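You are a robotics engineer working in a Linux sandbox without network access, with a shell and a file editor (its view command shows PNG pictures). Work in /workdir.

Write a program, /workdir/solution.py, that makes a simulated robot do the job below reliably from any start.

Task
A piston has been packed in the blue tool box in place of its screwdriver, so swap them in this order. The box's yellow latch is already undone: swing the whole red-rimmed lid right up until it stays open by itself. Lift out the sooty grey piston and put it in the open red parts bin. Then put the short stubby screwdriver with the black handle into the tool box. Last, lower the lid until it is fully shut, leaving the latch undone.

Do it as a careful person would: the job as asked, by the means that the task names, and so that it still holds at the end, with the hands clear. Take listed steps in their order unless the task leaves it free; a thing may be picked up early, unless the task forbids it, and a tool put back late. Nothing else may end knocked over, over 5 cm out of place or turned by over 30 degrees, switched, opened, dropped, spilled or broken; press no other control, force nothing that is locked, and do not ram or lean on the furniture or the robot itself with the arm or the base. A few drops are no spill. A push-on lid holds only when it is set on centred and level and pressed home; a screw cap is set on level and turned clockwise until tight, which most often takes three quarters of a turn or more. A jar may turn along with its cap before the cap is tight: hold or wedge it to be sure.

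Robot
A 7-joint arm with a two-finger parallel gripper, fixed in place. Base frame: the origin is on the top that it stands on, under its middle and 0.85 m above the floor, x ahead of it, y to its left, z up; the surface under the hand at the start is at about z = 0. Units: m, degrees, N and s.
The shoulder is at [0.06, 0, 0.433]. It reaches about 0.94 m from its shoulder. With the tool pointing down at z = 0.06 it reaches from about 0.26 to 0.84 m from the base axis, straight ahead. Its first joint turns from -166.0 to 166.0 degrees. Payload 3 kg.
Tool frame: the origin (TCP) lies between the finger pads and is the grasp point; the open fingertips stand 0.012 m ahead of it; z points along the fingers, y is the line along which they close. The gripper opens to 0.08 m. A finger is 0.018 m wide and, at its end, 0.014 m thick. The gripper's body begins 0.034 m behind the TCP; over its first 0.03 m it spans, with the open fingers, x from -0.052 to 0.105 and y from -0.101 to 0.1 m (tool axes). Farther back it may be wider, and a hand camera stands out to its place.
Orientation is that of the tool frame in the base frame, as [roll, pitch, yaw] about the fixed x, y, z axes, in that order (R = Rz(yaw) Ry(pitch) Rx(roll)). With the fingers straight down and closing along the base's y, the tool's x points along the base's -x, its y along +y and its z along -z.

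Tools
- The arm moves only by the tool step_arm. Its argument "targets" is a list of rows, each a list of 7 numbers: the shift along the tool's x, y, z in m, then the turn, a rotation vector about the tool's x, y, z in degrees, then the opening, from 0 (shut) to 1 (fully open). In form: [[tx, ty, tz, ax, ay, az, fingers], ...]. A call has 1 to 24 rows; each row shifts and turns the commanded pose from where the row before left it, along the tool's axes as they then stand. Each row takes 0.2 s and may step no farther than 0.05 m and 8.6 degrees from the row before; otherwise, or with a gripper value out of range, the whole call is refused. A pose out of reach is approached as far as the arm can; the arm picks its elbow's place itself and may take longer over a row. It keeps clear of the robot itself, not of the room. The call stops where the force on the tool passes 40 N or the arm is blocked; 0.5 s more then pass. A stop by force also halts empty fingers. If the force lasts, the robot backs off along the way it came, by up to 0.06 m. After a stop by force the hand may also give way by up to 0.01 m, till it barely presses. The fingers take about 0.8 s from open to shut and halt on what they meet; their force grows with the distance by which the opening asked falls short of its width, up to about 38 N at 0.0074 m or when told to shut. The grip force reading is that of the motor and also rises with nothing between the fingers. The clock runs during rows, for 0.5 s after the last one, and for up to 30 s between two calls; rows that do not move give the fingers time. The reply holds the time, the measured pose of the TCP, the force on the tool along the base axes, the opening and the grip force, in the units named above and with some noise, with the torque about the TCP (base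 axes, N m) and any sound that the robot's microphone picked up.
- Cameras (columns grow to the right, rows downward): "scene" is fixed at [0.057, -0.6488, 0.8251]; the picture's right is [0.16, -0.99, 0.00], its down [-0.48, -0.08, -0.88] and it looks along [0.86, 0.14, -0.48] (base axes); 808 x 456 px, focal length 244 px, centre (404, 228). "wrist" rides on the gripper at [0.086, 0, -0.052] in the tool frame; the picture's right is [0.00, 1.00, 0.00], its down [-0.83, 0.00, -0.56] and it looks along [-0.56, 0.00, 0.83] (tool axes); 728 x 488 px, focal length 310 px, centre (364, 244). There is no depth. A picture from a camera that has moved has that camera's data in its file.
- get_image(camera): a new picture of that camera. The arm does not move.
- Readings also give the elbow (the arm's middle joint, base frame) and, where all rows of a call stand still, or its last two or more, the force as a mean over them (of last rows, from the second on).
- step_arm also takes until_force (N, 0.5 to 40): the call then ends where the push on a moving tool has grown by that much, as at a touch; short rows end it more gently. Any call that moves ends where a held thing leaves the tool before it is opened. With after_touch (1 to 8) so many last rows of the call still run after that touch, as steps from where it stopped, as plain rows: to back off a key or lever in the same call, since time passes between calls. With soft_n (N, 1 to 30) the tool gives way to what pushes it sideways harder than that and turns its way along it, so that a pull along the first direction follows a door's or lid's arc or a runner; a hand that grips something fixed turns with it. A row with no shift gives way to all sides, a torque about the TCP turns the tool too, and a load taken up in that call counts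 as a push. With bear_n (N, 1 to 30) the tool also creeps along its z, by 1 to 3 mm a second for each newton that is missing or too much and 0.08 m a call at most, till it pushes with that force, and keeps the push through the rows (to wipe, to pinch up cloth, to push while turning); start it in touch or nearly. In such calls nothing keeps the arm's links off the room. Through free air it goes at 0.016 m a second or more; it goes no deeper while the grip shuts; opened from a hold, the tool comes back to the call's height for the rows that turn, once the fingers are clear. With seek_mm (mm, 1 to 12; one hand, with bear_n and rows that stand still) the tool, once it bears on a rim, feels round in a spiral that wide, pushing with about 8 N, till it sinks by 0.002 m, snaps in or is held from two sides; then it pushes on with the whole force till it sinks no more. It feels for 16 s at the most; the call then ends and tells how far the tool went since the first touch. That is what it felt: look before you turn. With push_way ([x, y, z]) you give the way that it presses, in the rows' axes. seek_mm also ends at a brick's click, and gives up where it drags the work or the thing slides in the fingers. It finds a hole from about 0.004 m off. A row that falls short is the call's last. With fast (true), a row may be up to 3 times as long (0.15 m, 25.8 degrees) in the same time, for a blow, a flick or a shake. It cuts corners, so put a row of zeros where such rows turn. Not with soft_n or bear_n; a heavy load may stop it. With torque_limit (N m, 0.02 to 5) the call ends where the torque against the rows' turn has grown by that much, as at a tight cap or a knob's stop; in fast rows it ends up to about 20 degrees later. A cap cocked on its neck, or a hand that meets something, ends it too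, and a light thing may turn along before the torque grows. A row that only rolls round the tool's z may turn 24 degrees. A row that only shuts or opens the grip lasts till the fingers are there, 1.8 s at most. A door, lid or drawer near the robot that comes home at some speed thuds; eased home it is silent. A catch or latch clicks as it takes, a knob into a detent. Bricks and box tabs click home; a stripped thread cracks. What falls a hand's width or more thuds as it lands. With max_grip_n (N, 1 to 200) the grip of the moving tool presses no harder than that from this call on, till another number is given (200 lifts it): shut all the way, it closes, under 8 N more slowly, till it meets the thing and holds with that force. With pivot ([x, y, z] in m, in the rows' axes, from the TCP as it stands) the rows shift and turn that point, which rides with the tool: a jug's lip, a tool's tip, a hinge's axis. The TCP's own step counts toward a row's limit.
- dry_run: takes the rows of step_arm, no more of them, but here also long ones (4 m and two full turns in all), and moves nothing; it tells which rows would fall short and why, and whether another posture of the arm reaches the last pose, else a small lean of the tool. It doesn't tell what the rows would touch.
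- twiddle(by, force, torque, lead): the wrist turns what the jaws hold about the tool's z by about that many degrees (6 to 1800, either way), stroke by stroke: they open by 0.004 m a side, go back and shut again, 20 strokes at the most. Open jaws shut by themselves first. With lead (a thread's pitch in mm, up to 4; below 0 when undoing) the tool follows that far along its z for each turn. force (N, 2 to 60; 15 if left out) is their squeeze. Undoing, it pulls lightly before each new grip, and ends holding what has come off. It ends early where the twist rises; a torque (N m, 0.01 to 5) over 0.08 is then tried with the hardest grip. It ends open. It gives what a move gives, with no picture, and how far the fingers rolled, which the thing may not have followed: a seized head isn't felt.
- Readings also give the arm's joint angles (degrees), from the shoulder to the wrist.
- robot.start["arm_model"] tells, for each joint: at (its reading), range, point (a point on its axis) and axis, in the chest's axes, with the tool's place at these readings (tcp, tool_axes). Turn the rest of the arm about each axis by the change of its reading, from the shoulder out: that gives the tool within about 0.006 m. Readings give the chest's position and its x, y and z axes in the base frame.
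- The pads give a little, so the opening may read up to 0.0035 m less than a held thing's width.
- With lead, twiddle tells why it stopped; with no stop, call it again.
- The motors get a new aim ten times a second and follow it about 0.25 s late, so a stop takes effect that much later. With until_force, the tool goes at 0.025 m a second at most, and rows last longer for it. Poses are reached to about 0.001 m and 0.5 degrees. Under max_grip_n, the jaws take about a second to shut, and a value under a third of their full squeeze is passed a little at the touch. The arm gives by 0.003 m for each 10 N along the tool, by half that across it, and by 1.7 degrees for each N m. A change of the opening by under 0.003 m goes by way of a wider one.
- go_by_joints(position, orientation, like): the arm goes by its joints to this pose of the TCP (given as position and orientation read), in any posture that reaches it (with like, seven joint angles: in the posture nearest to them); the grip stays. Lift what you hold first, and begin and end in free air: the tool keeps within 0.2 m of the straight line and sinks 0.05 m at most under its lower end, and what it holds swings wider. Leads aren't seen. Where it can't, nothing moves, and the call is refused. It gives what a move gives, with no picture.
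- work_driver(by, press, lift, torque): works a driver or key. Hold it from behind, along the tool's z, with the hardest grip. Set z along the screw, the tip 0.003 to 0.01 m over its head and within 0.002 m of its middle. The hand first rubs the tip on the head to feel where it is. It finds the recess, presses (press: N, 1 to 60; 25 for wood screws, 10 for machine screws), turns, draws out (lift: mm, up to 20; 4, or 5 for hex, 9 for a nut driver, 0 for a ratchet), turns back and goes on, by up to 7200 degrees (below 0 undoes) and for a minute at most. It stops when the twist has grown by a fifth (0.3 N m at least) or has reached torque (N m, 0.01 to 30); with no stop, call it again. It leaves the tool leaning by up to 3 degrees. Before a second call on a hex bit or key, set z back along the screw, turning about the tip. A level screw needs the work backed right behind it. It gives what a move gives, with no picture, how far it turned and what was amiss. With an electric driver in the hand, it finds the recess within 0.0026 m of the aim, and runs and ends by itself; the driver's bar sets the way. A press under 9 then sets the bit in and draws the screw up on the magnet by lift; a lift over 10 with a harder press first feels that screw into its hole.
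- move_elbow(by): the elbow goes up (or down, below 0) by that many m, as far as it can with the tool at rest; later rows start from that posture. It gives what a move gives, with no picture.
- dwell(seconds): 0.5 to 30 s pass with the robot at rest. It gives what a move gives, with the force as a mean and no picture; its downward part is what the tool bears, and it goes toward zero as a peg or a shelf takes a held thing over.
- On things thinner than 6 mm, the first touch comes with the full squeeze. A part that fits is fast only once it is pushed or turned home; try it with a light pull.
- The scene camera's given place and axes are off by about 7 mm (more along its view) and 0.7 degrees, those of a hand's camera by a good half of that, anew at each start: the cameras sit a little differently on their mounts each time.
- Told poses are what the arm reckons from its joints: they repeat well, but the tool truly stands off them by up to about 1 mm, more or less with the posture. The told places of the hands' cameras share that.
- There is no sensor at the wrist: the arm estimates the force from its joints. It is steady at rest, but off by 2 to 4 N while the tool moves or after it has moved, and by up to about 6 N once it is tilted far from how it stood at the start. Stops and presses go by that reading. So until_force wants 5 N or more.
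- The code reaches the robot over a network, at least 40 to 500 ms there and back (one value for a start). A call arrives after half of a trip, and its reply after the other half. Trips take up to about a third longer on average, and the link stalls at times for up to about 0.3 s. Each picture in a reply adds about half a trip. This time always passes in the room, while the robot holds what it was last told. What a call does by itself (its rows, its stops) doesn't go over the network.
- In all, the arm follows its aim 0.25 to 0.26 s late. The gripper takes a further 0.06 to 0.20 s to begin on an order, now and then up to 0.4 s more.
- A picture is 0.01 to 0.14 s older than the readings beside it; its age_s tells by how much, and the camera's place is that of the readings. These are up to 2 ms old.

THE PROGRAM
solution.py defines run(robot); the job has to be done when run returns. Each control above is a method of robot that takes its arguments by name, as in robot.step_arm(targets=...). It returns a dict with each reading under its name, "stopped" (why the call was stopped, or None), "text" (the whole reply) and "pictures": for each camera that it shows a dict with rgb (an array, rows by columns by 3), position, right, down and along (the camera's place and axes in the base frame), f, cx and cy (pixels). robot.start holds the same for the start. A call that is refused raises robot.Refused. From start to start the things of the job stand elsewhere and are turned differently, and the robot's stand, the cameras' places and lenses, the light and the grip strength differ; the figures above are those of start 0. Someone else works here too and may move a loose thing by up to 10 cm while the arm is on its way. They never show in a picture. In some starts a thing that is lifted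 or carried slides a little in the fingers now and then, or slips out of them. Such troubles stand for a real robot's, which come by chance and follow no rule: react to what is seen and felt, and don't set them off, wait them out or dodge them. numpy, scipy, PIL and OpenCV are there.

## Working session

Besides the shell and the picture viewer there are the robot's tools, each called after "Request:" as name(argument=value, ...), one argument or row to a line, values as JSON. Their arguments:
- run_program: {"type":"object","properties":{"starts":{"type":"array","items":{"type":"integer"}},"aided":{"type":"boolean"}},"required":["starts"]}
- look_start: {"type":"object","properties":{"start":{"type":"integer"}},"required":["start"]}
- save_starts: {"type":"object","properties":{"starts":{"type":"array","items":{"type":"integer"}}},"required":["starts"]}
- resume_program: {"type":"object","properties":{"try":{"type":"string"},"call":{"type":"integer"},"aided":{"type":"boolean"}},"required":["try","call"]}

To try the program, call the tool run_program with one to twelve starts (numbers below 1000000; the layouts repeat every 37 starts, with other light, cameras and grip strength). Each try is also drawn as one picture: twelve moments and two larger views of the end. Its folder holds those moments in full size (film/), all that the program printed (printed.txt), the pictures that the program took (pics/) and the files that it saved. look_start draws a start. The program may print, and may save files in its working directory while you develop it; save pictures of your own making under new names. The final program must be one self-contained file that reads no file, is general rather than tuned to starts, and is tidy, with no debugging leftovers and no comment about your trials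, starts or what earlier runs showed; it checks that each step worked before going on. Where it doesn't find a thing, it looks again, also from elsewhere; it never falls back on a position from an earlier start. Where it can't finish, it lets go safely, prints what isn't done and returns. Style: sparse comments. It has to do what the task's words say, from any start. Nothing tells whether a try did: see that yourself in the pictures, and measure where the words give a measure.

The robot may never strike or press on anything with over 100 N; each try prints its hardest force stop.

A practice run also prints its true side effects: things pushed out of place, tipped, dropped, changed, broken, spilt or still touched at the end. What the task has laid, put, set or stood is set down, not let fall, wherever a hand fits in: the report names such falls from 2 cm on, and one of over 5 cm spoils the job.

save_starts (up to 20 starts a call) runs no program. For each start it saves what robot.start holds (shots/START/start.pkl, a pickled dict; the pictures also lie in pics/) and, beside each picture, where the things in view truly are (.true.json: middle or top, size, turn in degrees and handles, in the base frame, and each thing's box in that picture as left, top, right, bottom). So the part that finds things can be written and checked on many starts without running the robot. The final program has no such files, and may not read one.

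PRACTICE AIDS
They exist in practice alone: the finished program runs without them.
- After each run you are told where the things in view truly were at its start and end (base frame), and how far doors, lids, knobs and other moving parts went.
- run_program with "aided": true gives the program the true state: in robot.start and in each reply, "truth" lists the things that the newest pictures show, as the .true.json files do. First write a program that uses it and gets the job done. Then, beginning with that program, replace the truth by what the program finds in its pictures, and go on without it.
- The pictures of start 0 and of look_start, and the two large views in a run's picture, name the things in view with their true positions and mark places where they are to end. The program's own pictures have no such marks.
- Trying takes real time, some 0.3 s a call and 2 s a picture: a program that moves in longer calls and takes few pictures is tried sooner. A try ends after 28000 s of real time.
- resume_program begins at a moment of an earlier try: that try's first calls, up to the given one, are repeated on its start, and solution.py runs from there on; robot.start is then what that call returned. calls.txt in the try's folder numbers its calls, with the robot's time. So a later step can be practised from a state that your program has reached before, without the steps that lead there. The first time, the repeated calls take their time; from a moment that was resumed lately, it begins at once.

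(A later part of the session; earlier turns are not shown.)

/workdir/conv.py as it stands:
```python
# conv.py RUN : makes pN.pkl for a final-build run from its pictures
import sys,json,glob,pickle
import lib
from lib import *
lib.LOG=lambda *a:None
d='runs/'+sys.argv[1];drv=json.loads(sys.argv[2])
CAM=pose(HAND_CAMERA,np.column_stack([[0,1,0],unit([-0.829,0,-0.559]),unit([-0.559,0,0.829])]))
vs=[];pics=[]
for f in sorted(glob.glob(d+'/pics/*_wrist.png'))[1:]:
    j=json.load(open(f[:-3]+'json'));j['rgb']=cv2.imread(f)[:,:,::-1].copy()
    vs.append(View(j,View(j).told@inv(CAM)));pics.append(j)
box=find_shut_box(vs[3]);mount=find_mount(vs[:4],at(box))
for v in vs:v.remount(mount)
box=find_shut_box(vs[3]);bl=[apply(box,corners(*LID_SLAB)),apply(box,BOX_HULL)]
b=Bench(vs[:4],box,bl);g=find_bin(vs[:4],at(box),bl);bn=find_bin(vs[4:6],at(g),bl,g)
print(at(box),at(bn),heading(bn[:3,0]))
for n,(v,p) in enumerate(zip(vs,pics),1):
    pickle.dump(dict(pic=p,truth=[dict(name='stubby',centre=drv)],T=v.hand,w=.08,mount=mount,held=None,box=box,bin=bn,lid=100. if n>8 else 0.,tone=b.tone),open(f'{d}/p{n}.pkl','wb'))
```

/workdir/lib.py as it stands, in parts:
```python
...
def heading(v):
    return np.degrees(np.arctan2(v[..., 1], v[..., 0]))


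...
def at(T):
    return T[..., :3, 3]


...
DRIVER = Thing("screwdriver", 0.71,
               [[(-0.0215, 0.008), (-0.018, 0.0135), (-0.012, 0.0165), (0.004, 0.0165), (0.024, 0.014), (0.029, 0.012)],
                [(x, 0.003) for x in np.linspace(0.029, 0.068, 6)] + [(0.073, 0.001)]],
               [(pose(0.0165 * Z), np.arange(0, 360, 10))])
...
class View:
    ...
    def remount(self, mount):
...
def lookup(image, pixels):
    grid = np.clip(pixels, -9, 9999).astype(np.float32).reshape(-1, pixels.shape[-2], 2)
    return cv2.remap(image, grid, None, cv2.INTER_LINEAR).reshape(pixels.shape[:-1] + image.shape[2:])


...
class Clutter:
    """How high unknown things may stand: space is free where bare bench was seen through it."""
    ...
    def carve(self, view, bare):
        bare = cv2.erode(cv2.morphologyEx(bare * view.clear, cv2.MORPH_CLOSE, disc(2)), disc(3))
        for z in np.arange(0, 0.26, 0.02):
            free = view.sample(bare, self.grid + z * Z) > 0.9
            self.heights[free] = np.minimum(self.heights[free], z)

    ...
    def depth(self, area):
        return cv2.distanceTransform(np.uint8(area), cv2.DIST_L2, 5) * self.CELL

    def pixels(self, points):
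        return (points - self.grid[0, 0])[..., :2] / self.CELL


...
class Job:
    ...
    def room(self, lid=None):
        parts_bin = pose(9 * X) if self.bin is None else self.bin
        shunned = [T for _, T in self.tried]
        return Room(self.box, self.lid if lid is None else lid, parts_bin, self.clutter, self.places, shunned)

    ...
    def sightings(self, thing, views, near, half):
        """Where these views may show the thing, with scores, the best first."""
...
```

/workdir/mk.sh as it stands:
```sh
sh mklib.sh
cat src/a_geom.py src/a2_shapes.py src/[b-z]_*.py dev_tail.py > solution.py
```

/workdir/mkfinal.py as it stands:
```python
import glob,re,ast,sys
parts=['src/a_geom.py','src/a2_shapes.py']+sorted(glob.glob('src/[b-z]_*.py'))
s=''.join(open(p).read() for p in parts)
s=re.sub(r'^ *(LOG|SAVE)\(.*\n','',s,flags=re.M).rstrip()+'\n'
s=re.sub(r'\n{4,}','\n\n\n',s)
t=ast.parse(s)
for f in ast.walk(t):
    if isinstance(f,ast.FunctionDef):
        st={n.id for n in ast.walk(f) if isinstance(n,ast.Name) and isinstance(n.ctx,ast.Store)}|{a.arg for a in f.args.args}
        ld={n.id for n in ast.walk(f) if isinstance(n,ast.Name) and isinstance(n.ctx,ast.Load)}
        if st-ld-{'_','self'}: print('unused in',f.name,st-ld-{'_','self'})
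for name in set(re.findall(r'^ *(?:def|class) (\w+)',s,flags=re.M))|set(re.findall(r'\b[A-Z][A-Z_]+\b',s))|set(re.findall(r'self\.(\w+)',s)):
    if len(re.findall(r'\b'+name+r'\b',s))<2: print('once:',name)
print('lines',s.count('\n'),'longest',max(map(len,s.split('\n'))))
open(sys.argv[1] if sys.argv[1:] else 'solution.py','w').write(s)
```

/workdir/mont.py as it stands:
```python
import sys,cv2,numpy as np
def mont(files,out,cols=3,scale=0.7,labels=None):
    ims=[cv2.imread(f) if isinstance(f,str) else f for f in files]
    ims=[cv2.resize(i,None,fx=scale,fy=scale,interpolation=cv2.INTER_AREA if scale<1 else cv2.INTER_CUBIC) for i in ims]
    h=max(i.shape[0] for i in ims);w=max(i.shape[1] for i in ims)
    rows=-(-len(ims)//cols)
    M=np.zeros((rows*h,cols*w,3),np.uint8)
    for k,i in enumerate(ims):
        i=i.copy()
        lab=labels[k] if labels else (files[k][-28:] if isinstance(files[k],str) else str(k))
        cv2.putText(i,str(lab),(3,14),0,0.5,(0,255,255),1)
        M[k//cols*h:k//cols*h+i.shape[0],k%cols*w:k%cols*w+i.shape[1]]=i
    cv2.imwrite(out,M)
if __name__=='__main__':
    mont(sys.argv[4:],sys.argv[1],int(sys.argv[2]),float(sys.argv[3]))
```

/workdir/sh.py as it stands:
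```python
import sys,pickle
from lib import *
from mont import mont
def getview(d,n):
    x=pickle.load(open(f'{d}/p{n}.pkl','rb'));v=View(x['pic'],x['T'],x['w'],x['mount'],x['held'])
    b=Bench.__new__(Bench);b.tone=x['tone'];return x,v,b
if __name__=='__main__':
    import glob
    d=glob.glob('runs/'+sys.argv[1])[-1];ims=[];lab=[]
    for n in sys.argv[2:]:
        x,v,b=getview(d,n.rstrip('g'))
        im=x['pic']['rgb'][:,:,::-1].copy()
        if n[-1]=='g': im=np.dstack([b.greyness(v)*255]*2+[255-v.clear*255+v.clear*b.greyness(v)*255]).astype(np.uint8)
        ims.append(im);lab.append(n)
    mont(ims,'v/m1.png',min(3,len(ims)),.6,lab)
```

View /workdir/v/m1.png

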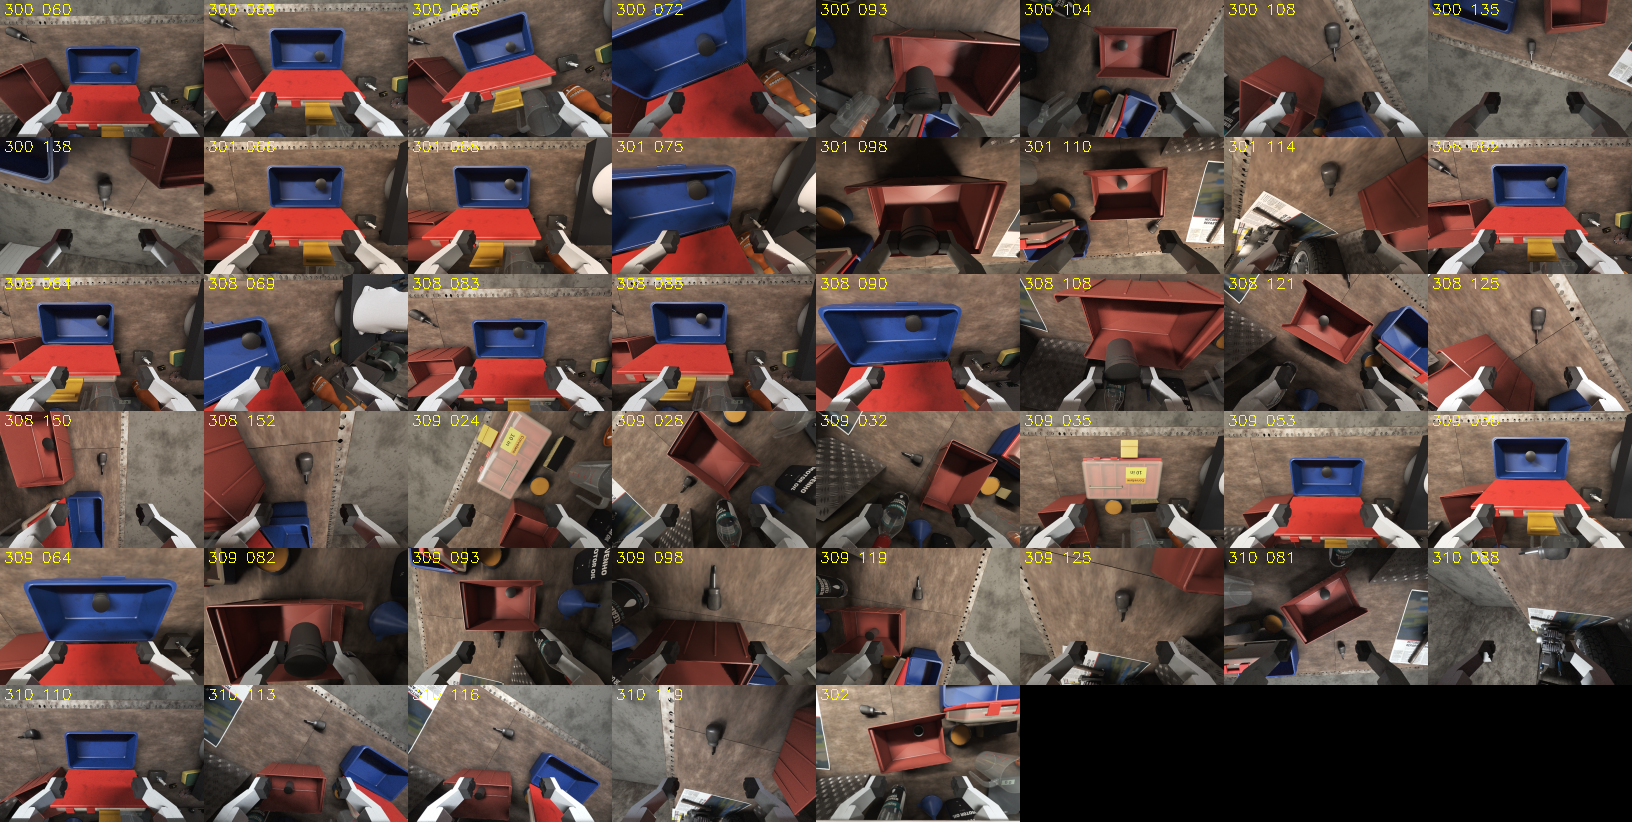

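```bash
cd /workdir; sh mk.sh; python conv.py 079_start300 '[0.869,-0.099,0]'; cat > t_as.py <<'E'
from sh import *
import lib
lib.LOG=lambda *a:None
d='runs/079_start300';N=18;xl,_,b=getview(d,N);C=Clutter(at(xl['box']))
for n in range(1,N+1):
    x,v,_=getview(d,n);v.remount(xl['mount']);C.carve(v,b.bare(v))
J=Job.__new__(Job);J.box=xl['box'];J.bin=xl['bin'];J.lid=100.;J.places={};J.tried=[];J.clutter=C;J.bench=b;J.missing=None
for n in (18,20):
    x,v,_=getview(d,n);v.remount(xl['mount'])
    print([(at(T).round(3),heading(T[:3,0]).round(),round(s,2)) for T,s in J.sightings(DRIVER,[v],at(v.hand),.1)])
bare=C.depth(C.heights==0);ob=J.room().open_bench
for y in np.arange(0.02,-0.24,-0.02):
    P=np.array([(x,y,0) for x in np.arange(.66,.9,.02)])
    print('%.2f'%y,(100*lookup(bare,C.pixels(P))).round().astype(int),(100*lookup(ob,C.pixels(P))).round().astype(int))
E
python t_as.py; python mkfinal.py >/dev/null; cmp solution.py sol_final_079.py
```

```text
[ 5.48e-01 -3.20e-04  0.00e+00] [0.81872848 0.11864738 0.        ] -158.16
[(array([ 0.889, -0.112,  0.016]), np.float64(150.0), np.float64(0.77))]
[(array([ 0.755, -0.076,  0.016]), np.float64(-75.0), np.float64(0.63))]
0.02 [1 2 4 6 4 2 1 0 0 0 0 0] [11 12 13 15 16 16 16 16 16 16 16 15]
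0.00 [0 2 4 6 5 3 1 0 0 1 1 2] [13 14 14 14 14 14 14 14 14 14 14 13]
-0.02 [0 2 4 6 6 4 2 1 1 2 3 4] [12 12 12 12 12 12 12 12 12 12 12 11]
-0.04 [2 3 5 7 6 5 3 3 3 4 5 5] [10 10 10 10 10 10 10 10 10 10 10  9]
-0.06 [4 4 6 7 8 6 5 5 4 3 3 4] [8 8 8 8 8 8 8 8 8 8 8 7]
-0.08 [6 6 7 7 7 7 7 5 3 1 2 2] [6 6 6 6 6 6 6 6 6 6 6 5]
-0.10 [5 5 5 5 5 5 5 5 3 1 0 0] [4 4 4 4 4 4 4 4 4 4 4 4]
-0.12 [3 3 3 3 3 3 3 3 3 3 2 1] [2 2 2 2 2 2 2 2 2 2 2 2]
-0.14 [1 1 1 1 1 2 1 1 2 2 1 1] [0 0 0 0 0 0 0 0 0 0 0 0]
-0.16 [0 0 0 0 1 1 0 0 1 1 1 1] [0 0 0 0 0 0 0 0 0 0 0 0]
-0.18 [0 0 0 0 0 0 0 0 0 0 0 0] [0 0 0 0 0 0 0 0 0 0 0 0]
-0.20 [0 0 0 0 0 0 0 0 0 0 0 0] [0 0 0 0 0 0 0 0 0 0 0 0]
-0.22 [0 0 0 0 0 0 0 0 0 0 0 0] [0 0 0 0 0 0 0 0 0 0 0 0]
```

```bash
cd /workdir; cmp solution.py runs/079_start310/solution.py && echo same; grep -n "#" solution.py | grep -v -- "-----" | cut -c1-150; grep -n -E "print\(|truth|import " solution.py | cut -c1-120
```

```text
same
142:        # Below zero the pose is out of reach; from one on it is comfortable.
162:# The box's y points from the latch to the hinge, the bin's from its low front to its back.
277:        # With the hand in line with the forearm the wrist might turn over, so it is tilted meanwhile.
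701:        # It is brown inside, which shows when it stands on its crown.
791:# Balls round the wrist and forearm: offsets along the wrist's axis and the forearm, and the radius.
795:HEADROOM = 0.605  # a shelf hangs over the bench
797:DRIFTS = (10, -10)  # the elbow strays a little while the arm moves
840:        # The box stands at the bench's front edge, and the floor beyond may look like bench.
992:            # Its ends can be gripped well off the axis, but one of them is hollow.
998:        # The screwdriver only fits into the box with its tip away from the hand camera.
1124:    sag = (0.012 - held[:, 2].min()) * Z  # the load may slide as far as the fingertips
1133:        # What slips out may bounce, and rolls mostly along the line on which the fingers close.
1177:    # -- what is known
1196:    # -- moving
1226:        # The elbow is swung low down, because rising or sinking past the shoulder's height may reverse it.
1248:        # The elbow changes sides where the upper arm passes the vertical.
1260:    # -- looking
1403:    # -- the lid
1432:    # -- picking up and setting down
1457:            # A thing that was found again where this look missed it is merely hidden from here.
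1487:        # A thing that has slid in the fingers touches down early, so a stop alone is no reason to go back.
1615:        # As a last resort the hand may graze something, since it goes down by feel.
1658:    # -- the steps
2:import collections
3:import copy
4:import functools
5:import itertools
7:import cv2
8:import numpy as np
9:from scipy.optimize import least_squares
10:from scipy.spatial.transform import Rotation
11:from scipy.special import softmax
617:    def footprint(x, y):
705:        def footprint(x, y):
1704:            print(f"Stopped because {trouble}. Not done: " + "; ".join(name for name, _ in steps[number:]) + ".")
```

Request:
run_program(
  starts=[311,312,313,314,315,316,317,318,319,320,321,322],
)

```text
start 311: the program ran to its end; ended at 442 s after 173 calls; force stops 0; side effects: none; picture: runs/080_start311/film.png
truly, at the start (base frame, m): tool box lid middle [0.45, 0.004, 0.096], turned to -0.0 degrees (shut 0.0, open 100.0); parts bin top [0.704, 0.153, 0.004], turned -3.0 degrees; stubby screwdriver middle [0.836, 0.005, 0.017], turned 101.0 degrees; clear organiser cover middle [0.451, 0.004, 0.118], turned to -0.0 degrees (shut 0.0, open 85.0); measuring jug middle [0.37, 0.3, 0.073], turned 20.0 degrees; open grease tin middle [0.49, 0.16, 0.018], turned 0.0 degrees; left red clip middle [0.474, -0.066, 0.104], turned to -0.0 degrees (shut 0.0, open 80.0); new air filter middle [0.35, 0.15, 0.027], turned 4.0 degrees; right red clip middle [0.524, -0.066, 0.104], turned to -0.0 degrees (shut 0.0, open 80.0); lid middle [0.49, 0.51, 0.216], turned 10.0 degrees; yellow latch middle [0.429, -0.093, 0.102], turned to 79.8 degrees (shut 0.0, open 80.0); blue tool box middle [0.45, 0.0, 0.044], turned 0.0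 degrees; degreaser bottle trigger middle [0.141, 0.29, 0.18], turned to -0.0 degrees (shut 0.0, open 20.0); parts bin middle [0.704, 0.153, 0.063], turned -3.0 degrees; degreaser bottle middle [0.17, 0.3, 0.112], turned 20.0 degrees; lid middle [0.78, 0.41, 0.236], turned 10.0 degrees
truly, at the end (base frame, m): tool box lid middle [0.448, 0.001, 0.096], turned to -0.0 degrees (shut 0.0, open 100.0); sooty piston middle [0.666, 0.137, 0.028], turned -90.0 degrees; parts bin top [0.705, 0.153, 0.004], turned -3.0 degrees; clear organiser cover middle [0.45, 0.001, 0.118], turned to -0.0 degrees (shut 0.0, open 85.0); left red clip middle [0.472, -0.069, 0.104], turned to 0.0 degrees (shut 0.0, open 80.0); yellow latch middle [0.427, -0.096, 0.102], turned to 79.6 degrees (shut 0.0, open 80.0); right red clip middle [0.522, -0.069, 0.104], turned to 0.0 degrees (shut 0.0, open 80.0); blue tool box middle [0.448, -0.003, 0.044], turned 0.0 degrees; new air filter middle [0.35, 0.15, 0.027], turned 4.0 degrees; open grease tin middle [0.49, 0.16, 0.018], turned 0.0 degrees; measuring jug middle [0.37, 0.3, 0.073], turned 20.0 degrees; parts bin middle [0.705, 0.153, 0.063], turned -3.0 degrees; new spark plug middle [0.18, 0.16, 0.044], turned 0.0 degrees; spark plug stand middle [0.18, 0.16, 0.011], turned 0.0 degrees
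truly, parts that move: tool box lid turns from 0 (shut) to 100 (open) degrees: -0 at the start, -0 to 100 on the way, -0 at the end; clear organiser cover turns from 0 (shut) to 85 (open) degrees: -0 at the start, -0 to 0.4 on the way, -0 at the end; left red clip turns from 0 (shut) to 80 (open) degrees: -0 at the start, -0 to -0 on the way, 0 at the end; right red clip turns from 0 (shut) to 80 (open) degrees: -0 at the start, -0 to -0 on the way, 0 at the end; yellow latch turns from 0 (shut) to 80 (open) degrees: 79.8 at the start, 77.4 to 80 on the way, 79.6 at the end; degreaser bottle trigger turns from 0 (shut) to 20 (open) degrees: -0 at the start, -0 to -0 on the way, -0 at the end

start 312: the program ran to its end; ended at 344 s after 136 calls; force stops 0; side effects: none; picture: runs/080_start312/film.png
truly, at the start (base frame, m): tool box lid middle [0.55, 0.004, 0.096], turned to -0.0 degrees (shut 0.0, open 100.0); stubby screwdriver middle [0.854, 0.089, 0.017], turned -96.0 degrees; yellow latch middle [0.529, -0.093, 0.102], turned to 79.8 degrees (shut 0.0, open 80.0); left red clip middle [0.574, -0.066, 0.104], turned to -0.0 degrees (shut 0.0, open 80.0); clear organiser cover middle [0.551, 0.004, 0.118], turned to -0.0 degrees (shut 0.0, open 85.0); right red clip middle [0.624, -0.066, 0.104], turned to -0.0 degrees (shut 0.0, open 80.0)
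truly, at the end (base frame, m): tool box lid middle [0.548, 0.0, 0.096], turned to -0.0 degrees (shut 0.0, open 100.0); sooty piston middle [0.675, 0.24, 0.028], turned -80.0 degrees; parts bin top [0.72, 0.27, 0.004], turned 0.0 degrees; clear organiser cover middle [0.549, 0.0, 0.118], turned to -0.0 degrees (shut 0.0, open 85.0); left red clip middle [0.571, -0.07, 0.104], turned to -0.0 degrees (shut 0.0, open 80.0); yellow latch middle [0.526, -0.096, 0.102], turned to 79.0 degrees (shut 0.0, open 80.0); right red clip middle [0.621, -0.07, 0.104], turned to -0.0 degrees (shut 0.0, open 80.0); blue tool box middle [0.548, -0.004, 0.044], turned -1.0 degrees; new air filter middle [0.45, 0.15, 0.027], turned 4.0 degrees; open grease tin middle [0.59, 0.16, 0.018], turned 0.0 degrees; measuring jug middle [0.47, 0.3, 0.073], turned 20.0 degrees; new spark plug middle [0.28, 0.16, 0.044], turned 0.0 degrees; parts bin middle [0.72, 0.27, 0.063], turned 0.0 degrees; spark plug stand middle [0.28, 0.16, 0.011], turned 0.0 degrees
truly, parts that move: tool box lid turns from 0 (shut) to 100 (open) degrees: -0 at the start, -0 to 100 on the way, -0 at the end; yellow latch turns from 0 (shut) to 80 (open) degrees: 79.8 at the start, 76.8 to 79.8 on the way, 79 at the end; left red clip turns from 0 (shut) to 80 (open) degrees: -0 at the start, -0 to -0 on the way, -0 at the end; clear organiser cover turns from 0 (shut) to 85 (open) degrees: -0 at the start, -0 to 0.4 on the way, -0 at the end; right red clip turns from 0 (shut) to 80 (open) degrees: -0 at the start, -0 to -0 on the way, -0 at the end; kitchen scale tare button slides from 0 (shut) to 2 (open) mm: -0 at the start, -0 to -0 on the way, -0 at the end; degreaser bottle trigger turns from 0 (shut) to 20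 (open) degrees: -0 at the start, -0 to -0 on the way, -0 at the end

start 313: the program ran to its end; ended at 294 s after 117 calls; force stops 0; side effects: none; picture: runs/080_start313/film.png
truly, at the start (base frame, m): tool box lid middle [0.55, 0.004, 0.096], turned to -0.0 degrees (shut 0.0, open 100.0); stubby screwdriver middle [0.879, -0.02, 0.017], turned -9.0 degrees; yellow latch middle [0.529, -0.093, 0.102], turned to 79.8 degrees (shut 0.0, open 80.0); clear organiser cover middle [0.551, 0.004, 0.118], turned to -0.0 degrees (shut 0.0, open 85.0); left red clip middle [0.574, -0.066, 0.104], turned to -0.0 degrees (shut 0.0, open 80.0); right red clip middle [0.624, -0.066, 0.104], turned to -0.0 degrees (shut 0.0, open 80.0); blue tool box middle [0.55, 0.0, 0.044], turned 0.0 degrees; new air filter middle [0.45, 0.15, 0.027], turned 4.0 degrees
truly, at the end (base frame, m): tool box lid middle [0.546, -0.003, 0.096], turned to -0.0 degrees (shut 0.0, open 100.0); sooty piston middle [0.878, 0.208, 0.028], turned 25.0 degrees; clear organiser cover middle [0.548, -0.003, 0.118], turned to -0.0 degrees (shut 0.0, open 85.0); left red clip middle [0.57, -0.072, 0.104], turned to -0.0 degrees (shut 0.0, open 80.0); yellow latch middle [0.525, -0.099, 0.102], turned to 78.8 degrees (shut 0.0, open 80.0); right red clip middle [0.62, -0.072, 0.104], turned to -0.0 degrees (shut 0.0, open 80.0); blue tool box middle [0.546, -0.006, 0.044], turned 0.0 degrees; new air filter middle [0.45, 0.15, 0.027], turned 4.0 degrees; open grease tin middle [0.59, 0.16, 0.018], turned 0.0 degrees; measuring jug middle [0.47, 0.3, 0.073], turned 20.0 degrees; new spark plug middle [0.28, 0.16, 0.044], turned 0.0 degrees; spark plug stand middle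 [0.28, 0.16, 0.011], turned 0.0 degrees
truly, parts that move: tool box lid turns from 0 (shut) to 100 (open) degrees: -0 at the start, -0 to 100 on the way, -0 at the end; yellow latch turns from 0 (shut) to 80 (open) degrees: 79.8 at the start, 76.8 to 79.8 on the way, 78.8 at the end; clear organiser cover turns from 0 (shut) to 85 (open) degrees: -0 at the start, -0 to 0.4 on the way, -0 at the end; left red clip turns from 0 (shut) to 80 (open) degrees: -0 at the start, -0 to -0 on the way, -0 at the end; right red clip turns from 0 (shut) to 80 (open) degrees: -0 at the start, -0 to -0 on the way, -0 at the end; degreaser bottle trigger turns from 0 (shut) to 20 (open) degrees: -0 at the start, -0 to -0 on the way, -0 at the end; kitchen scale tare button slides from 0 (shut) to 2 (open) mm: -0 at the start, -0 to -0 on the way, -0 at the end

start 314: the program ran to its end; ended at 720 s after 278 calls; force stops 0; side effects: none; picture: runs/080_start314/film.png
truly, at the start (base frame, m): tool box lid middle [0.45, 0.004, 0.096], turned to -0.0 degrees (shut 0.0, open 100.0); parts bin top [0.659, 0.217, 0.004], turned -16.0 degrees; stubby screwdriver middle [0.88, 0.131, 0.017], turned 147.0 degrees; clear organiser cover middle [0.451, 0.004, 0.118], turned to -0.0 degrees (shut 0.0, open 85.0); right red clip middle [0.524, -0.066, 0.104], turned to -0.0 degrees (shut 0.0, open 80.0); left red clip middle [0.474, -0.066, 0.104], turned to -0.0 degrees (shut 0.0, open 80.0); yellow latch middle [0.429, -0.093, 0.102], turned to 79.8 degrees (shut 0.0, open 80.0); blue tool box middle [0.45, 0.0, 0.044], turned 0.0 degrees
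truly, at the end (base frame, m): tool box lid middle [0.451, 0.005, 0.096], turned to -0.0 degrees (shut 0.0, open 100.0); sooty piston middle [0.608, 0.206, 0.024], turned 164.0 degrees; parts bin top [0.659, 0.217, 0.004], turned -16.0 degrees; clear organiser cover middle [0.452, 0.004, 0.118], turned to -0.0 degrees (shut 0.0, open 85.0); left red clip middle [0.475, -0.065, 0.104], turned to -0.0 degrees (shut 0.0, open 80.0); yellow latch middle [0.43, -0.092, 0.102], turned to 79.5 degrees (shut 0.0, open 80.0); right red clip middle [0.525, -0.065, 0.104], turned to -0.0 degrees (shut 0.0, open 80.0); blue tool box middle [0.451, 0.001, 0.044], turned 0.0 degrees; open grease tin middle [0.49, 0.16, 0.018], turned 0.0 degrees; new air filter middle [0.35, 0.15, 0.027], turned 4.0 degrees; measuring jug middle [0.37, 0.3, 0.073], turned 20.0 degrees; parts bin middle [0.659, 0.217, 0.063], turned -16.0 degrees; new spark plug middle [0.18, 0.16, 0.044], turned 0.0 degrees; spark plug stand middle [0.18, 0.16, 0.011], turned 0.0 degrees
truly, parts that move: tool box lid turns from 0 (shut) to 100 (open) degrees: -0 at the start, -0 to 100 on the way, -0 at the end; clear organiser cover turns from 0 (shut) to 85 (open) degrees: -0 at the start, -0 to 0.4 on the way, -0 at the end; right red clip turns from 0 (shut) to 80 (open) degrees: -0 at the start, -0 to -0 on the way, -0 at the end; left red clip turns from 0 (shut) to 80 (open) degrees: -0 at the start, -0 to -0 on the way, -0 at the end; yellow latch turns from 0 (shut) to 80 (open) degrees: 79.8 at the start, 79.5 to 80 on the way, 79.5 at the end; kitchen scale tare button slides from 0 (shut) to 2 (open) mm: -0 at the start, -0 to -0 on the way, -0 at the end; degreaser bottle trigger turns from 0 (shut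) to 20 (open) degrees: -0 at the start, -0 to -0 on the way, -0 at the end

start 315: the program ran to its end; ended at 329 s after 135 calls; force stops 0; side effects: none; picture: runs/080_start315/film.png
truly, at the start (base frame, m): tool box lid middle [0.55, 0.004, 0.096], turned to -0.0 degrees (shut 0.0, open 100.0); stubby screwdriver middle [0.872, -0.033, 0.017], turned -149.0 degrees; yellow latch middle [0.529, -0.093, 0.102], turned to 79.8 degrees (shut 0.0, open 80.0); left red clip middle [0.574, -0.066, 0.104], turned to -0.0 degrees (shut 0.0, open 80.0); clear organiser cover middle [0.551, 0.004, 0.118], turned to -0.0 degrees (shut 0.0, open 85.0); right red clip middle [0.624, -0.066, 0.104], turned to -0.0 degrees (shut 0.0, open 80.0); blue tool box middle [0.55, 0.0, 0.044], turned 0.0 degrees; new air filter middle [0.45, 0.15, 0.027], turned 4.0 degrees
truly, at the end (base frame, m): tool box lid middle [0.546, 0.003, 0.096], turned to -0.0 degrees (shut 0.0, open 100.0); sooty piston middle [0.674, 0.258, 0.028], turned -84.0 degrees; parts bin top [0.72, 0.27, 0.004], turned 0.0 degrees; clear organiser cover middle [0.547, 0.003, 0.118], turned to -0.0 degrees (shut 0.0, open 85.0); left red clip middle [0.57, -0.066, 0.104], turned to -0.0 degrees (shut 0.0, open 80.0); yellow latch middle [0.525, -0.093, 0.102], turned to 79.4 degrees (shut 0.0, open 80.0); right red clip middle [0.62, -0.067, 0.104], turned to -0.0 degrees (shut 0.0, open 80.0); blue tool box middle [0.546, 0.0, 0.044], turned 0.0 degrees; new air filter middle [0.45, 0.15, 0.027], turned 4.0 degrees; open grease tin middle [0.59, 0.16, 0.018], turned 0.0 degrees; measuring jug middle [0.47, 0.3, 0.073], turned 20.0 degrees; new spark plug middle [0.28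, 0.16, 0.044], turned 0.0 degrees; parts bin middle [0.72, 0.27, 0.063], turned 0.0 degrees; spark plug stand middle [0.28, 0.16, 0.011], turned 0.0 degrees
truly, parts that move: tool box lid turns from 0 (shut) to 100 (open) degrees: -0 at the start, -0 to 100 on the way, -0 at the end; yellow latch turns from 0 (shut) to 80 (open) degrees: 79.8 at the start, 79.1 to 80 on the way, 79.4 at the end; left red clip turns from 0 (shut) to 80 (open) degrees: -0 at the start, -0 to -0 on the way, -0 at the end; clear organiser cover turns from 0 (shut) to 85 (open) degrees: -0 at the start, -0 to 0.4 on the way, -0 at the end; right red clip turns from 0 (shut) to 80 (open) degrees: -0 at the start, -0 to -0 on the way, -0 at the end; degreaser bottle trigger turns from 0 (shut) to 20 (open) degrees: -0 at the start, -0 to -0 on the way, -0 at the end; kitchen scale tare button slides from 0 (shut) to 2 (open) mm: -0 at the start, -0 to -0 on the way, -0 at the end

start 316: the program ran to its end; ended at 237 s after 99 calls; force stops 0; side effects: none; picture: runs/080_start316/film.png
truly, at the start (base frame, m): tool box lid middle [0.55, 0.004, 0.096], turned to -0.0 degrees (shut 0.0, open 100.0); stubby screwdriver middle [0.806, -0.081, 0.017], turned 101.0 degrees; degreaser bottle trigger middle [0.241, 0.29, 0.18], turned to -0.0 degrees (shut 0.0, open 20.0); lid middle [0.59, 0.51, 0.216], turned 10.0 degrees; measuring jug middle [0.47, 0.3, 0.073], turned 20.0 degrees; degreaser bottle middle [0.27, 0.3, 0.112], turned 20.0 degrees; new air filter middle [0.45, 0.15, 0.027], turned 4.0 degrees; clear organiser cover middle [0.551, 0.004, 0.118], turned to -0.0 degrees (shut 0.0, open 85.0); kitchen scale tare button middle [0.405, 0.404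, 0.019], slid to -0.0 (shut 0.0, open 0.002); motor oil bottle middle [0.59, 0.51, 0.112], turned 10.0 degrees; open grease tin middle [0.59, 0.16, 0.018], turned 0.0 degrees; new spark plug middle [0.28, 0.16, 0.044], turned 0.0 degrees; spark plug stand middle [0.28, 0.16, 0.011], turned 0.0 degrees; parts bin middle [0.72, 0.27, 0.063], turned 0.0 degrees; kitchen scale middle [0.35, 0.49, 0.009], turned 0.0 degrees
truly, at the end (base frame, m): tool box lid middle [0.552, 0.001, 0.096], turned to -0.0 degrees (shut 0.0, open 100.0); sooty piston middle [0.678, 0.242, 0.028], turned -88.0 degrees; parts bin top [0.72, 0.27, 0.004], turned 0.0 degrees; clear organiser cover middle [0.553, 0.001, 0.118], turned to -0.0 degrees (shut 0.0, open 85.0); left red clip middle [0.575, -0.069, 0.104], turned to -0.0 degrees (shut 0.0, open 80.0); yellow latch middle [0.53, -0.096, 0.102], turned to 79.5 degrees (shut 0.0, open 80.0); right red clip middle [0.625, -0.07, 0.104], turned to -0.0 degrees (shut 0.0, open 80.0); blue tool box middle [0.552, -0.003, 0.044], turned -1.0 degrees; open grease tin middle [0.59, 0.16, 0.018], turned 0.0 degrees; new air filter middle [0.45, 0.15, 0.027], turned 4.0 degrees; measuring jug middle [0.47, 0.3, 0.073], turned 20.0 degrees; new spark plug middle [0.28, 0.16, 0.044], turned 0.0 degrees; parts bin middle [0.72, 0.27, 0.063], turned 0.0 degrees; spark plug stand middle [0.28, 0.16, 0.011], turned 0.0 degrees
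truly, parts that move: tool box lid turns from 0 (shut) to 100 (open) degrees: -0 at the start, -0 to 100 on the way, -0 at the end; degreaser bottle trigger turns from 0 (shut) to 20 (open) degrees: -0 at the start, -0 to -0 on the way, -0 at the end; clear organiser cover turns from 0 (shut) to 85 (open) degrees: -0 at the start, -0 to 0.4 on the way, -0 at the end; kitchen scale tare button slides from 0 (shut) to 2 (open) mm: -0 at the start, -0 to -0 on the way, -0 at the end; left red clip turns from 0 (shut) to 80 (open) degrees: -0 at the start, -0 to -0 on the way, -0 at the end; right red clip turns from 0 (shut) to 80 (open) degrees: -0 at the start, -0 to -0 on the way, -0 at the end; yellow latch turns from 0 (shut) to 80 (open) degrees: 79.8 at the start, 77 to 79.8 on the way, 79.5 at the end

start 317: the program ran to its end; ended at 298 s after 119 calls; force stops 0; side effects: none; picture: runs/080_start317/film.png
truly, at the start (base frame, m): tool box lid middle [0.45, 0.004, 0.096], turned to -0.0 degrees (shut 0.0, open 100.0); parts bin top [0.734, 0.207, 0.004], turned -47.0 degrees; stubby screwdriver middle [0.855, -0.097, 0.017], turned -148.0 degrees; clear organiser cover middle [0.451, 0.004, 0.118], turned to -0.0 degrees (shut 0.0, open 85.0); right red clip middle [0.524, -0.066, 0.104], turned to -0.0 degrees (shut 0.0, open 80.0); left red clip middle [0.474, -0.066, 0.104], turned to -0.0 degrees (shut 0.0, open 80.0); yellow latch middle [0.429, -0.093, 0.102], turned to 79.8 degrees (shut 0.0, open 80.0); blue tool box middle [0.45, 0.0, 0.044], turned 0.0 degrees; open grease tin middle [0.49, 0.16, 0.018], turned 0.0 degrees; new air filter middle [0.35, 0.15, 0.027], turned 4.0 degrees; measuring jug middle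 [0.37, 0.3, 0.073], turned 20.0 degrees; parts bin middle [0.734, 0.207, 0.063], turned -47.0 degrees; lid middle [0.78, 0.41, 0.236], turned 10.0 degrees
truly, at the end (base frame, m): tool box lid middle [0.444, 0.007, 0.096], turned to -0.0 degrees (shut 0.0, open 100.0); sooty piston middle [0.687, 0.226, 0.028], turned -132.0 degrees; parts bin top [0.734, 0.207, 0.004], turned -47.0 degrees; clear organiser cover middle [0.446, 0.006, 0.118], turned to -0.0 degrees (shut 0.0, open 85.0); left red clip middle [0.468, -0.063, 0.104], turned to 0.0 degrees (shut 0.0, open 80.0); yellow latch middle [0.423, -0.09, 0.102], turned to 79.6 degrees (shut 0.0, open 80.0); right red clip middle [0.518, -0.063, 0.104], turned to 0.0 degrees (shut 0.0, open 80.0); blue tool box middle [0.444, 0.003, 0.044], turned 0.0 degrees; new air filter middle [0.35, 0.15, 0.027], turned 4.0 degrees; open grease tin middle [0.49, 0.16, 0.018], turned 0.0 degrees; measuring jug middle [0.37, 0.3, 0.073], turned 20.0 degrees; new spark plug middle [0.18, 0.16, 0.044], turned 0.0 degrees; spark plug stand middle [0.18, 0.16, 0.011], turned 0.0 degrees; degreaser bottle trigger middle [0.141, 0.29, 0.18], turned to -0.0 degrees (shut 0.0, open 20.0)
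truly, parts that move: tool box lid turns from 0 (shut) to 100 (open) degrees: -0 at the start, -0 to 100 on the way, -0 at the end; clear organiser cover turns from 0 (shut) to 85 (open) degrees: -0 at the start, -0 to 0.4 on the way, -0 at the end; right red clip turns from 0 (shut) to 80 (open) degrees: -0 at the start, -0 to -0 on the way, 0 at the end; left red clip turns from 0 (shut) to 80 (open) degrees: -0 at the start, -0 to -0 on the way, 0 at the end; yellow latch turns from 0 (shut) to 80 (open) degrees: 79.8 at the start, 79.4 to 80 on the way, 79.6 at the end; degreaser bottle trigger turns from 0 (shut) to 20 (open) degrees: -0 at the start, -0 to -0 on the way, -0 at the end

start 318: the program ran to its end; ended at 392 s after 139 calls; force stops 0; side effects: none; picture: runs/080_start318/film.png
truly, at the start (base frame, m): tool box lid middle [0.45, 0.004, 0.096], turned to -0.0 degrees (shut 0.0, open 100.0); parts bin top [0.687, 0.198, 0.004], turned -70.0 degrees; stubby screwdriver middle [0.874, 0.032, 0.017], turned 112.0 degrees; lid middle [0.49, 0.51, 0.216], turned 10.0 degrees; measuring jug middle [0.37, 0.3, 0.073], turned 20.0 degrees; motor oil bottle middle [0.49, 0.51, 0.112], turned 10.0 degrees; bottom right small-parts cabinet drawer middle [0.096, 0.545, 0.449], slid to 0.0 (shut 0.0, open 0.125); degreaser bottle middle [0.17, 0.3, 0.112], turned 20.0 degrees; third right small-parts cabinet drawer middle [0.096, 0.545, 0.522], slid to 0.0 (shut 0.0, open 0.125); lid middle [0.78, 0.41, 0.236], turned 10.0 degrees; kitchen scale tare button middle [0.305, 0.404, 0.019], slid to -0.0 (shut 0.0, open 0.002); new air filter middle [0.35, 0.15, 0.027], turned 4.0 degrees; second right small-parts cabinet drawer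 middle [0.096, 0.545, 0.595], slid to 0.0 (shut 0.0, open 0.125); open grease tin middle [0.49, 0.16, 0.018], turned 0.0 degrees; clear organiser cover middle [0.451, 0.004, 0.118], turned to -0.0 degrees (shut 0.0, open 85.0)
truly, at the end (base frame, m): tool box lid middle [0.448, 0.001, 0.096], turned to -0.0 degrees (shut 0.0, open 100.0); sooty piston middle [0.647, 0.229, 0.028], turned -160.0 degrees; parts bin top [0.687, 0.198, 0.004], turned -70.0 degrees; clear organiser cover middle [0.449, 0.001, 0.118], turned to -0.0 degrees (shut 0.0, open 85.0); left red clip middle [0.471, -0.069, 0.104], turned to 0.0 degrees (shut 0.0, open 80.0); yellow latch middle [0.426, -0.096, 0.101], turned to 78.5 degrees (shut 0.0, open 80.0); right red clip middle [0.521, -0.069, 0.104], turned to 0.0 degrees (shut 0.0, open 80.0); blue tool box middle [0.447, -0.003, 0.044], turned 0.0 degrees; new air filter middle [0.35, 0.15, 0.027], turned 4.0 degrees; open grease tin middle [0.49, 0.16, 0.018], turned 0.0 degrees; measuring jug middle [0.37, 0.3, 0.073], turned 20.0 degrees; new spark plug middle [0.18, 0.16, 0.044], turned 0.0 degrees; parts bin middle [0.687, 0.198, 0.063], turned -70.0 degrees; spark plug stand middle [0.18, 0.16, 0.011], turned 0.0 degrees
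truly, parts that move: tool box lid turns from 0 (shut) to 100 (open) degrees: -0 at the start, -0 to 100 on the way, -0 at the end; bottom right small-parts cabinet drawer slides from 0 (shut) to 125 (open) mm: 0 at the start, 0 to 0 on the way, 0 at the end; third right small-parts cabinet drawer slides from 0 (shut) to 125 (open) mm: 0 at the start, 0 to 0 on the way, 0 at the end; kitchen scale tare button slides from 0 (shut) to 2 (open) mm: -0 at the start, -0 to -0 on the way, -0 at the end; second right small-parts cabinet drawer slides from 0 (shut) to 125 (open) mm: 0 at the start, 0 to 0 on the way, 0 at the end; clear organiser cover turns from 0 (shut) to 85 (open) degrees: -0 at the start, -0 to 0.4 on the way, -0 at the end; left red clip turns from 0 (shut) to 80 (open) degrees: -0 at the start, -0 to -0 on the way, 0 at the end; yellow latch turns from 0 (shut) to 80 (open) degrees: 79.8 at the start, 76.4 to 79.8 on the way, 78.5 at the end

start 319: the program ran to its end; ended at 326 s after 129 calls; force stops 0; side effects: none; picture: runs/080_start319/film.png
truly, at the start (base frame, m): tool box lid middle [0.55, 0.004, 0.096], turned to -0.0 degrees (shut 0.0, open 100.0); parts bin top [0.792, 0.25, 0.004], turned -80.0 degrees; stubby screwdriver middle [0.893, -0.017, 0.017], turned 162.0 degrees; degreaser bottle trigger middle [0.241, 0.29, 0.18], turned to -0.0 degrees (shut 0.0, open 20.0); measuring jug middle [0.47, 0.3, 0.073], turned 20.0 degrees; lid middle [0.59, 0.51, 0.216], turned 10.0 degrees; degreaser bottle middle [0.27, 0.3, 0.112], turned 20.0 degrees; bottom right small-parts cabinet drawer middle [0.196, 0.545, 0.449], slid to 0.0 (shut 0.0, open 0.125); clear organiser cover middle [0.551, 0.004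, 0.118], turned to -0.0 degrees (shut 0.0, open 85.0); third right small-parts cabinet drawer middle [0.196, 0.545, 0.522], slid to 0.0 (shut 0.0, open 0.125); new air filter middle [0.45, 0.15, 0.027], turned 4.0 degrees; second right small-parts cabinet drawer middle [0.196, 0.545, 0.595], slid to 0.0 (shut 0.0, open 0.125); new spark plug middle [0.28, 0.16, 0.044], turned 0.0 degrees; open grease tin middle [0.59, 0.16, 0.018], turned 0.0 degrees
truly, at the end (base frame, m): tool box lid middle [0.546, 0.01, 0.096], turned to -0.0 degrees (shut 0.0, open 100.0); sooty piston middle [0.766, 0.286, 0.028], turned -143.0 degrees; clear organiser cover middle [0.547, 0.01, 0.118], turned to -0.0 degrees (shut 0.0, open 85.0); left red clip middle [0.571, -0.059, 0.104], turned to -0.0 degrees (shut 0.0, open 80.0); yellow latch middle [0.526, -0.087, 0.102], turned to 79.8 degrees (shut 0.0, open 80.0); right red clip middle [0.621, -0.059, 0.104], turned to -0.0 degrees (shut 0.0, open 80.0); blue tool box middle [0.546, 0.006, 0.044], turned 0.0 degrees; new air filter middle [0.45, 0.15, 0.027], turned 4.0 degrees; open grease tin middle [0.59, 0.16, 0.018], turned 0.0 degrees; measuring jug middle [0.47, 0.3, 0.073], turned 20.0 degrees; new spark plug middle [0.28, 0.16, 0.044], turned 0.0 degrees; spark plug stand middle [0.28, 0.16, 0.011], turned 0.0 degrees; degreaser bottle trigger middle [0.241, 0.29, 0.18], turned to -0.0 degrees (shut 0.0, open 20.0); parts bin middle [0.792, 0.25, 0.063], turned -80.0 degrees
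truly, parts that move: tool box lid turns from 0 (shut) to 100 (open) degrees: -0 at the start, -0 to 100 on the way, -0 at the end; degreaser bottle trigger turns from 0 (shut) to 20 (open) degrees: -0 at the start, -0 to -0 on the way, -0 at the end; bottom right small-parts cabinet drawer slides from 0 (shut) to 125 (open) mm: 0 at the start, 0 to 0 on the way, 0 at the end; clear organiser cover turns from 0 (shut) to 85 (open) degrees: -0 at the start, -0 to 0.4 on the way, -0 at the end; third right small-parts cabinet drawer slides from 0 (shut) to 125 (open) mm: 0 at the start, 0 to 0 on the way, 0 at the end; second right small-parts cabinet drawer slides from 0 (shut) to 125 (open) mm: 0 at the start, 0 to 0 on the way, 0 at the end; left red clip turns from 0 (shut) to 80 (open) degrees: -0 at the start, -0 to -0 on the way, -0 at the end; right red clip turns from 0 (shut) to 80 (open) degrees: -0 at the start, -0 to -0 on the way, -0 at the end

start 320: the program ran to its end; ended at 435 s after 190 calls; force stops 0; side effects: sooty piston was let fall 3 cm into its place; picture: runs/080_start320/film.png
truly, at the start (base frame, m): tool box lid middle [0.6, 0.004, 0.096], turned to -0.0 degrees (shut 0.0, open 100.0); stubby screwdriver middle [0.788, -0.068, 0.017], turned 175.0 degrees; clear organiser cover middle [0.601, 0.004, 0.118], turned to -0.0 degrees (shut 0.0, open 85.0); yellow latch middle [0.579, -0.093, 0.102], turned to 79.8 degrees (shut 0.0, open 80.0); left red clip middle [0.624, -0.066, 0.104], turned to -0.0 degrees (shut 0.0, open 80.0); right red clip middle [0.674, -0.066, 0.104], turned to -0.0 degrees (shut 0.0, open 80.0); degreaser bottle trigger middle [0.291, 0.29, 0.18], turned to -0.0 degrees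 (shut 0.0, open 20.0); blue tool box middle [0.6, 0.0, 0.044], turned 0.0 degrees; new air filter middle [0.5, 0.15, 0.027], turned 4.0 degrees
truly, at the end (base frame, m): tool box lid middle [0.599, 0.095, 0.156], turned to 100.0 degrees (shut 0.0, open 100.0); stubby screwdriver middle [0.788, -0.068, 0.017], turned 175.0 degrees; blue tool box top [0.599, 0.007, 0.004], turned 0.0 degrees; right red clip middle [0.673, 0.115, 0.222], turned to -0.0 degrees (shut 0.0, open 80.0); left red clip middle [0.623, 0.115, 0.222], turned to -0.0 degrees (shut 0.0, open 80.0); yellow latch middle [0.578, 0.118, 0.25], turned to 80.0 degrees (shut 0.0, open 80.0); blue tool box middle [0.599, 0.003, 0.044], turned 0.0 degrees; clear organiser cover middle [0.6, 0.117, 0.152], turned to 0.4 degrees (shut 0.0, open 85.0)
truly, parts that move: tool box lid turns from 0 (shut) to 100 (open) degrees: -0 at the start, -0 to 100 on the way, 100 at the end; clear organiser cover turns from 0 (shut) to 85 (open) degrees: -0 at the start, -0 to 0.4 on the way, 0.4 at the end; yellow latch turns from 0 (shut) to 80 (open) degrees: 79.8 at the start, 79.7 to 80 on the way, 80 at the end; left red clip turns from 0 (shut) to 80 (open) degrees: -0 at the start, -0 to -0 on the way, -0 at the end; right red clip turns from 0 (shut) to 80 (open) degrees: -0 at the start, -0 to -0 on the way, -0 at the end; degreaser bottle trigger turns from 0 (shut) to 20 (open) degrees: -0 at the start, -0 to -0 on the way, -0 at the end; kitchen scale tare button slides from 0 (shut) to 2 (open) mm: -0 at the start, -0 to -0 on the way, -0 at the end; ultrasonic bath power button slides from 0 (shut) to 2 (open) mm: -0 at the start, -0 to -0 on the way, -0 at the end
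Stopped because the piston was not found. Not done: put the piston into the parts bin; put the screwdriver into the tool box; shut the lid.

start 321: the program ran to its end; ended at 308 s after 115 calls; force stops 0; side effects: none; picture: runs/080_start321/film.png
truly, at the start (base frame, m): tool box lid middle [0.45, 0.004, 0.096], turned to -0.0 degrees (shut 0.0, open 100.0); parts bin top [0.721, 0.152, 0.004], turned -9.0 degrees; stubby screwdriver middle [0.859, -0.043, 0.017], turned 165.0 degrees; yellow latch middle [0.429, -0.093, 0.102], turned to 79.8 degrees (shut 0.0, open 80.0); left red clip middle [0.474, -0.066, 0.104], turned to -0.0 degrees (shut 0.0, open 80.0); right red clip middle [0.524, -0.066, 0.104], turned to -0.0 degrees (shut 0.0, open 80.0); clear organiser cover middle [0.451, 0.004, 0.118], turned to -0.0 degrees (shut 0.0, open 85.0); blue tool box middle [0.45, 0.0, 0.044], turned 0.0 degrees
truly, at the end (base frame, m): tool box lid middle [0.451, -0.001, 0.096], turned to -0.0 degrees (shut 0.0, open 100.0); sooty piston middle [0.679, 0.125, 0.028], turned -89.0 degrees; parts bin top [0.721, 0.152, 0.004], turned -9.0 degrees; clear organiser cover middle [0.452, -0.001, 0.118], turned to -0.0 degrees (shut 0.0, open 85.0); left red clip middle [0.474, -0.071, 0.104], turned to -0.0 degrees (shut 0.0, open 80.0); yellow latch middle [0.428, -0.097, 0.101], turned to 77.8 degrees (shut 0.0, open 80.0); right red clip middle [0.524, -0.072, 0.104], turned to -0.0 degrees (shut 0.0, open 80.0); blue tool box middle [0.451, -0.005, 0.044], turned -1.0 degrees; new air filter middle [0.35, 0.15, 0.027], turned 4.0 degrees; open grease tin middle [0.49, 0.16, 0.018], turned 0.0 degrees; measuring jug middle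 [0.37, 0.3, 0.073], turned 20.0 degrees; new spark plug middle [0.18, 0.16, 0.044], turned 0.0 degrees; parts bin middle [0.721, 0.152, 0.063], turned -9.0 degrees; spark plug stand middle [0.18, 0.16, 0.011], turned 0.0 degrees
truly, parts that move: tool box lid turns from 0 (shut) to 100 (open) degrees: -0 at the start, -0 to 100 on the way, -0 at the end; yellow latch turns from 0 (shut) to 80 (open) degrees: 79.8 at the start, 76.5 to 79.8 on the way, 77.8 at the end; left red clip turns from 0 (shut) to 80 (open) degrees: -0 at the start, -0 to -0 on the way, -0 at the end; right red clip turns from 0 (shut) to 80 (open) degrees: -0 at the start, -0 to -0 on the way, -0 at the end; clear organiser cover turns from 0 (shut) to 85 (open) degrees: -0 at the start, -0 to 0.4 on the way, -0 at the end; kitchen scale tare button slides from 0 (shut) to 2 (open) mm: -0 at the start, -0 to -0 on the way, -0 at the end; degreaser bottle trigger turns from 0 (shut) to 20 (open) degrees: -0 at the start, -0 to -0 on the way, -0 at the end

start 322: the program ran to its end; ended at 390 s after 147 calls; force stops 0; side effects: none; picture: runs/080_start322/film.png
truly, at the start (base frame, m): tool box lid middle [0.55, 0.004, 0.096], turned to -0.0 degrees (shut 0.0, open 100.0); parts bin top [0.821, 0.196, 0.004], turned 52.0 degrees; stubby screwdriver middle [0.757, -0.025, 0.017], turned -22.0 degrees; clear organiser cover middle [0.551, 0.004, 0.118], turned to -0.0 degrees (shut 0.0, open 85.0); degreaser bottle trigger middle [0.241, 0.29, 0.18], turned to -0.0 degrees (shut 0.0, open 20.0); measuring jug middle [0.47, 0.3, 0.073], turned 20.0 degrees; left red clip middle [0.574, -0.066, 0.104], turned to -0.0 degrees (shut 0.0, open 80.0);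 new air filter middle [0.45, 0.15, 0.027], turned 4.0 degrees; right red clip middle [0.624, -0.066, 0.104], turned to -0.0 degrees (shut 0.0, open 80.0); yellow latch middle [0.529, -0.093, 0.102], turned to 79.8 degrees (shut 0.0, open 80.0); lid middle [0.59, 0.51, 0.216], turned 10.0 degrees; open grease tin middle [0.59, 0.16, 0.018], turned 0.0 degrees; blue tool box middle [0.55, 0.0, 0.044], turned 0.0 degrees; degreaser bottle middle [0.27, 0.3, 0.112], turned 20.0 degrees
truly, at the end (base frame, m): tool box lid middle [0.545, 0.004, 0.096], turned to -0.0 degrees (shut 0.0, open 100.0); clear organiser cover middle [0.546, 0.004, 0.118], turned to -0.0 degrees (shut 0.0, open 85.0); left red clip middle [0.569, -0.065, 0.104], turned to 0.0 degrees (shut 0.0, open 80.0); yellow latch middle [0.524, -0.092, 0.102], turned to 79.0 degrees (shut 0.0, open 80.0); right red clip middle [0.619, -0.065, 0.104], turned to 0.0 degrees (shut 0.0, open 80.0); blue tool box middle [0.545, 0.001, 0.044], turned 0.0 degrees; new air filter middle [0.45, 0.15, 0.027], turned 4.0 degrees; open grease tin middle [0.59, 0.16, 0.018], turned 0.0 degrees; measuring jug middle [0.47, 0.3, 0.073], turned 20.0 degrees; new spark plug middle [0.28, 0.16, 0.044], turned 0.0 degrees; spark plug stand middle [0.28, 0.16, 0.011], turned 0.0 degrees; parts bin middle [0.822, 0.196, 0.063], turned 52.0 degrees
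truly, parts that move: tool box lid turns from 0 (shut) to 100 (open) degrees: -0 at the start, -0 to 100 on the way, -0 at the end; clear organiser cover turns from 0 (shut) to 85 (open) degrees: -0 at the start, -0 to 0.4 on the way, -0 at the end; degreaser bottle trigger turns from 0 (shut) to 20 (open) degrees: -0 at the start, -0 to -0 on the way, -0 at the end; left red clip turns from 0 (shut) to 80 (open) degrees: -0 at the start, -0 to -0 on the way, 0 at the end; right red clip turns from 0 (shut) to 80 (open) degrees: -0 at the start, -0 to -0 on the way, 0 at the end; yellow latch turns from 0 (shut) to 80 (open) degrees: 79.8 at the start, 79 to 80 on the way, 79 at the end; kitchen scale tare button slides from 0 (shut) to 2 (open) mm: -0 at the start, -0 to -0 on the way, -0 at the end
```

```bash
cd /workdir; python - <<'E'
import glob
from mont import mont
fs=sorted(glob.glob('runs/080_start320/pics/*_wrist.png'))
print(len(fs))
mont(fs[11:46],'v/m1.png',7,.31,['%d'%i for i in range(11,46)])
E
```

```text
55
```

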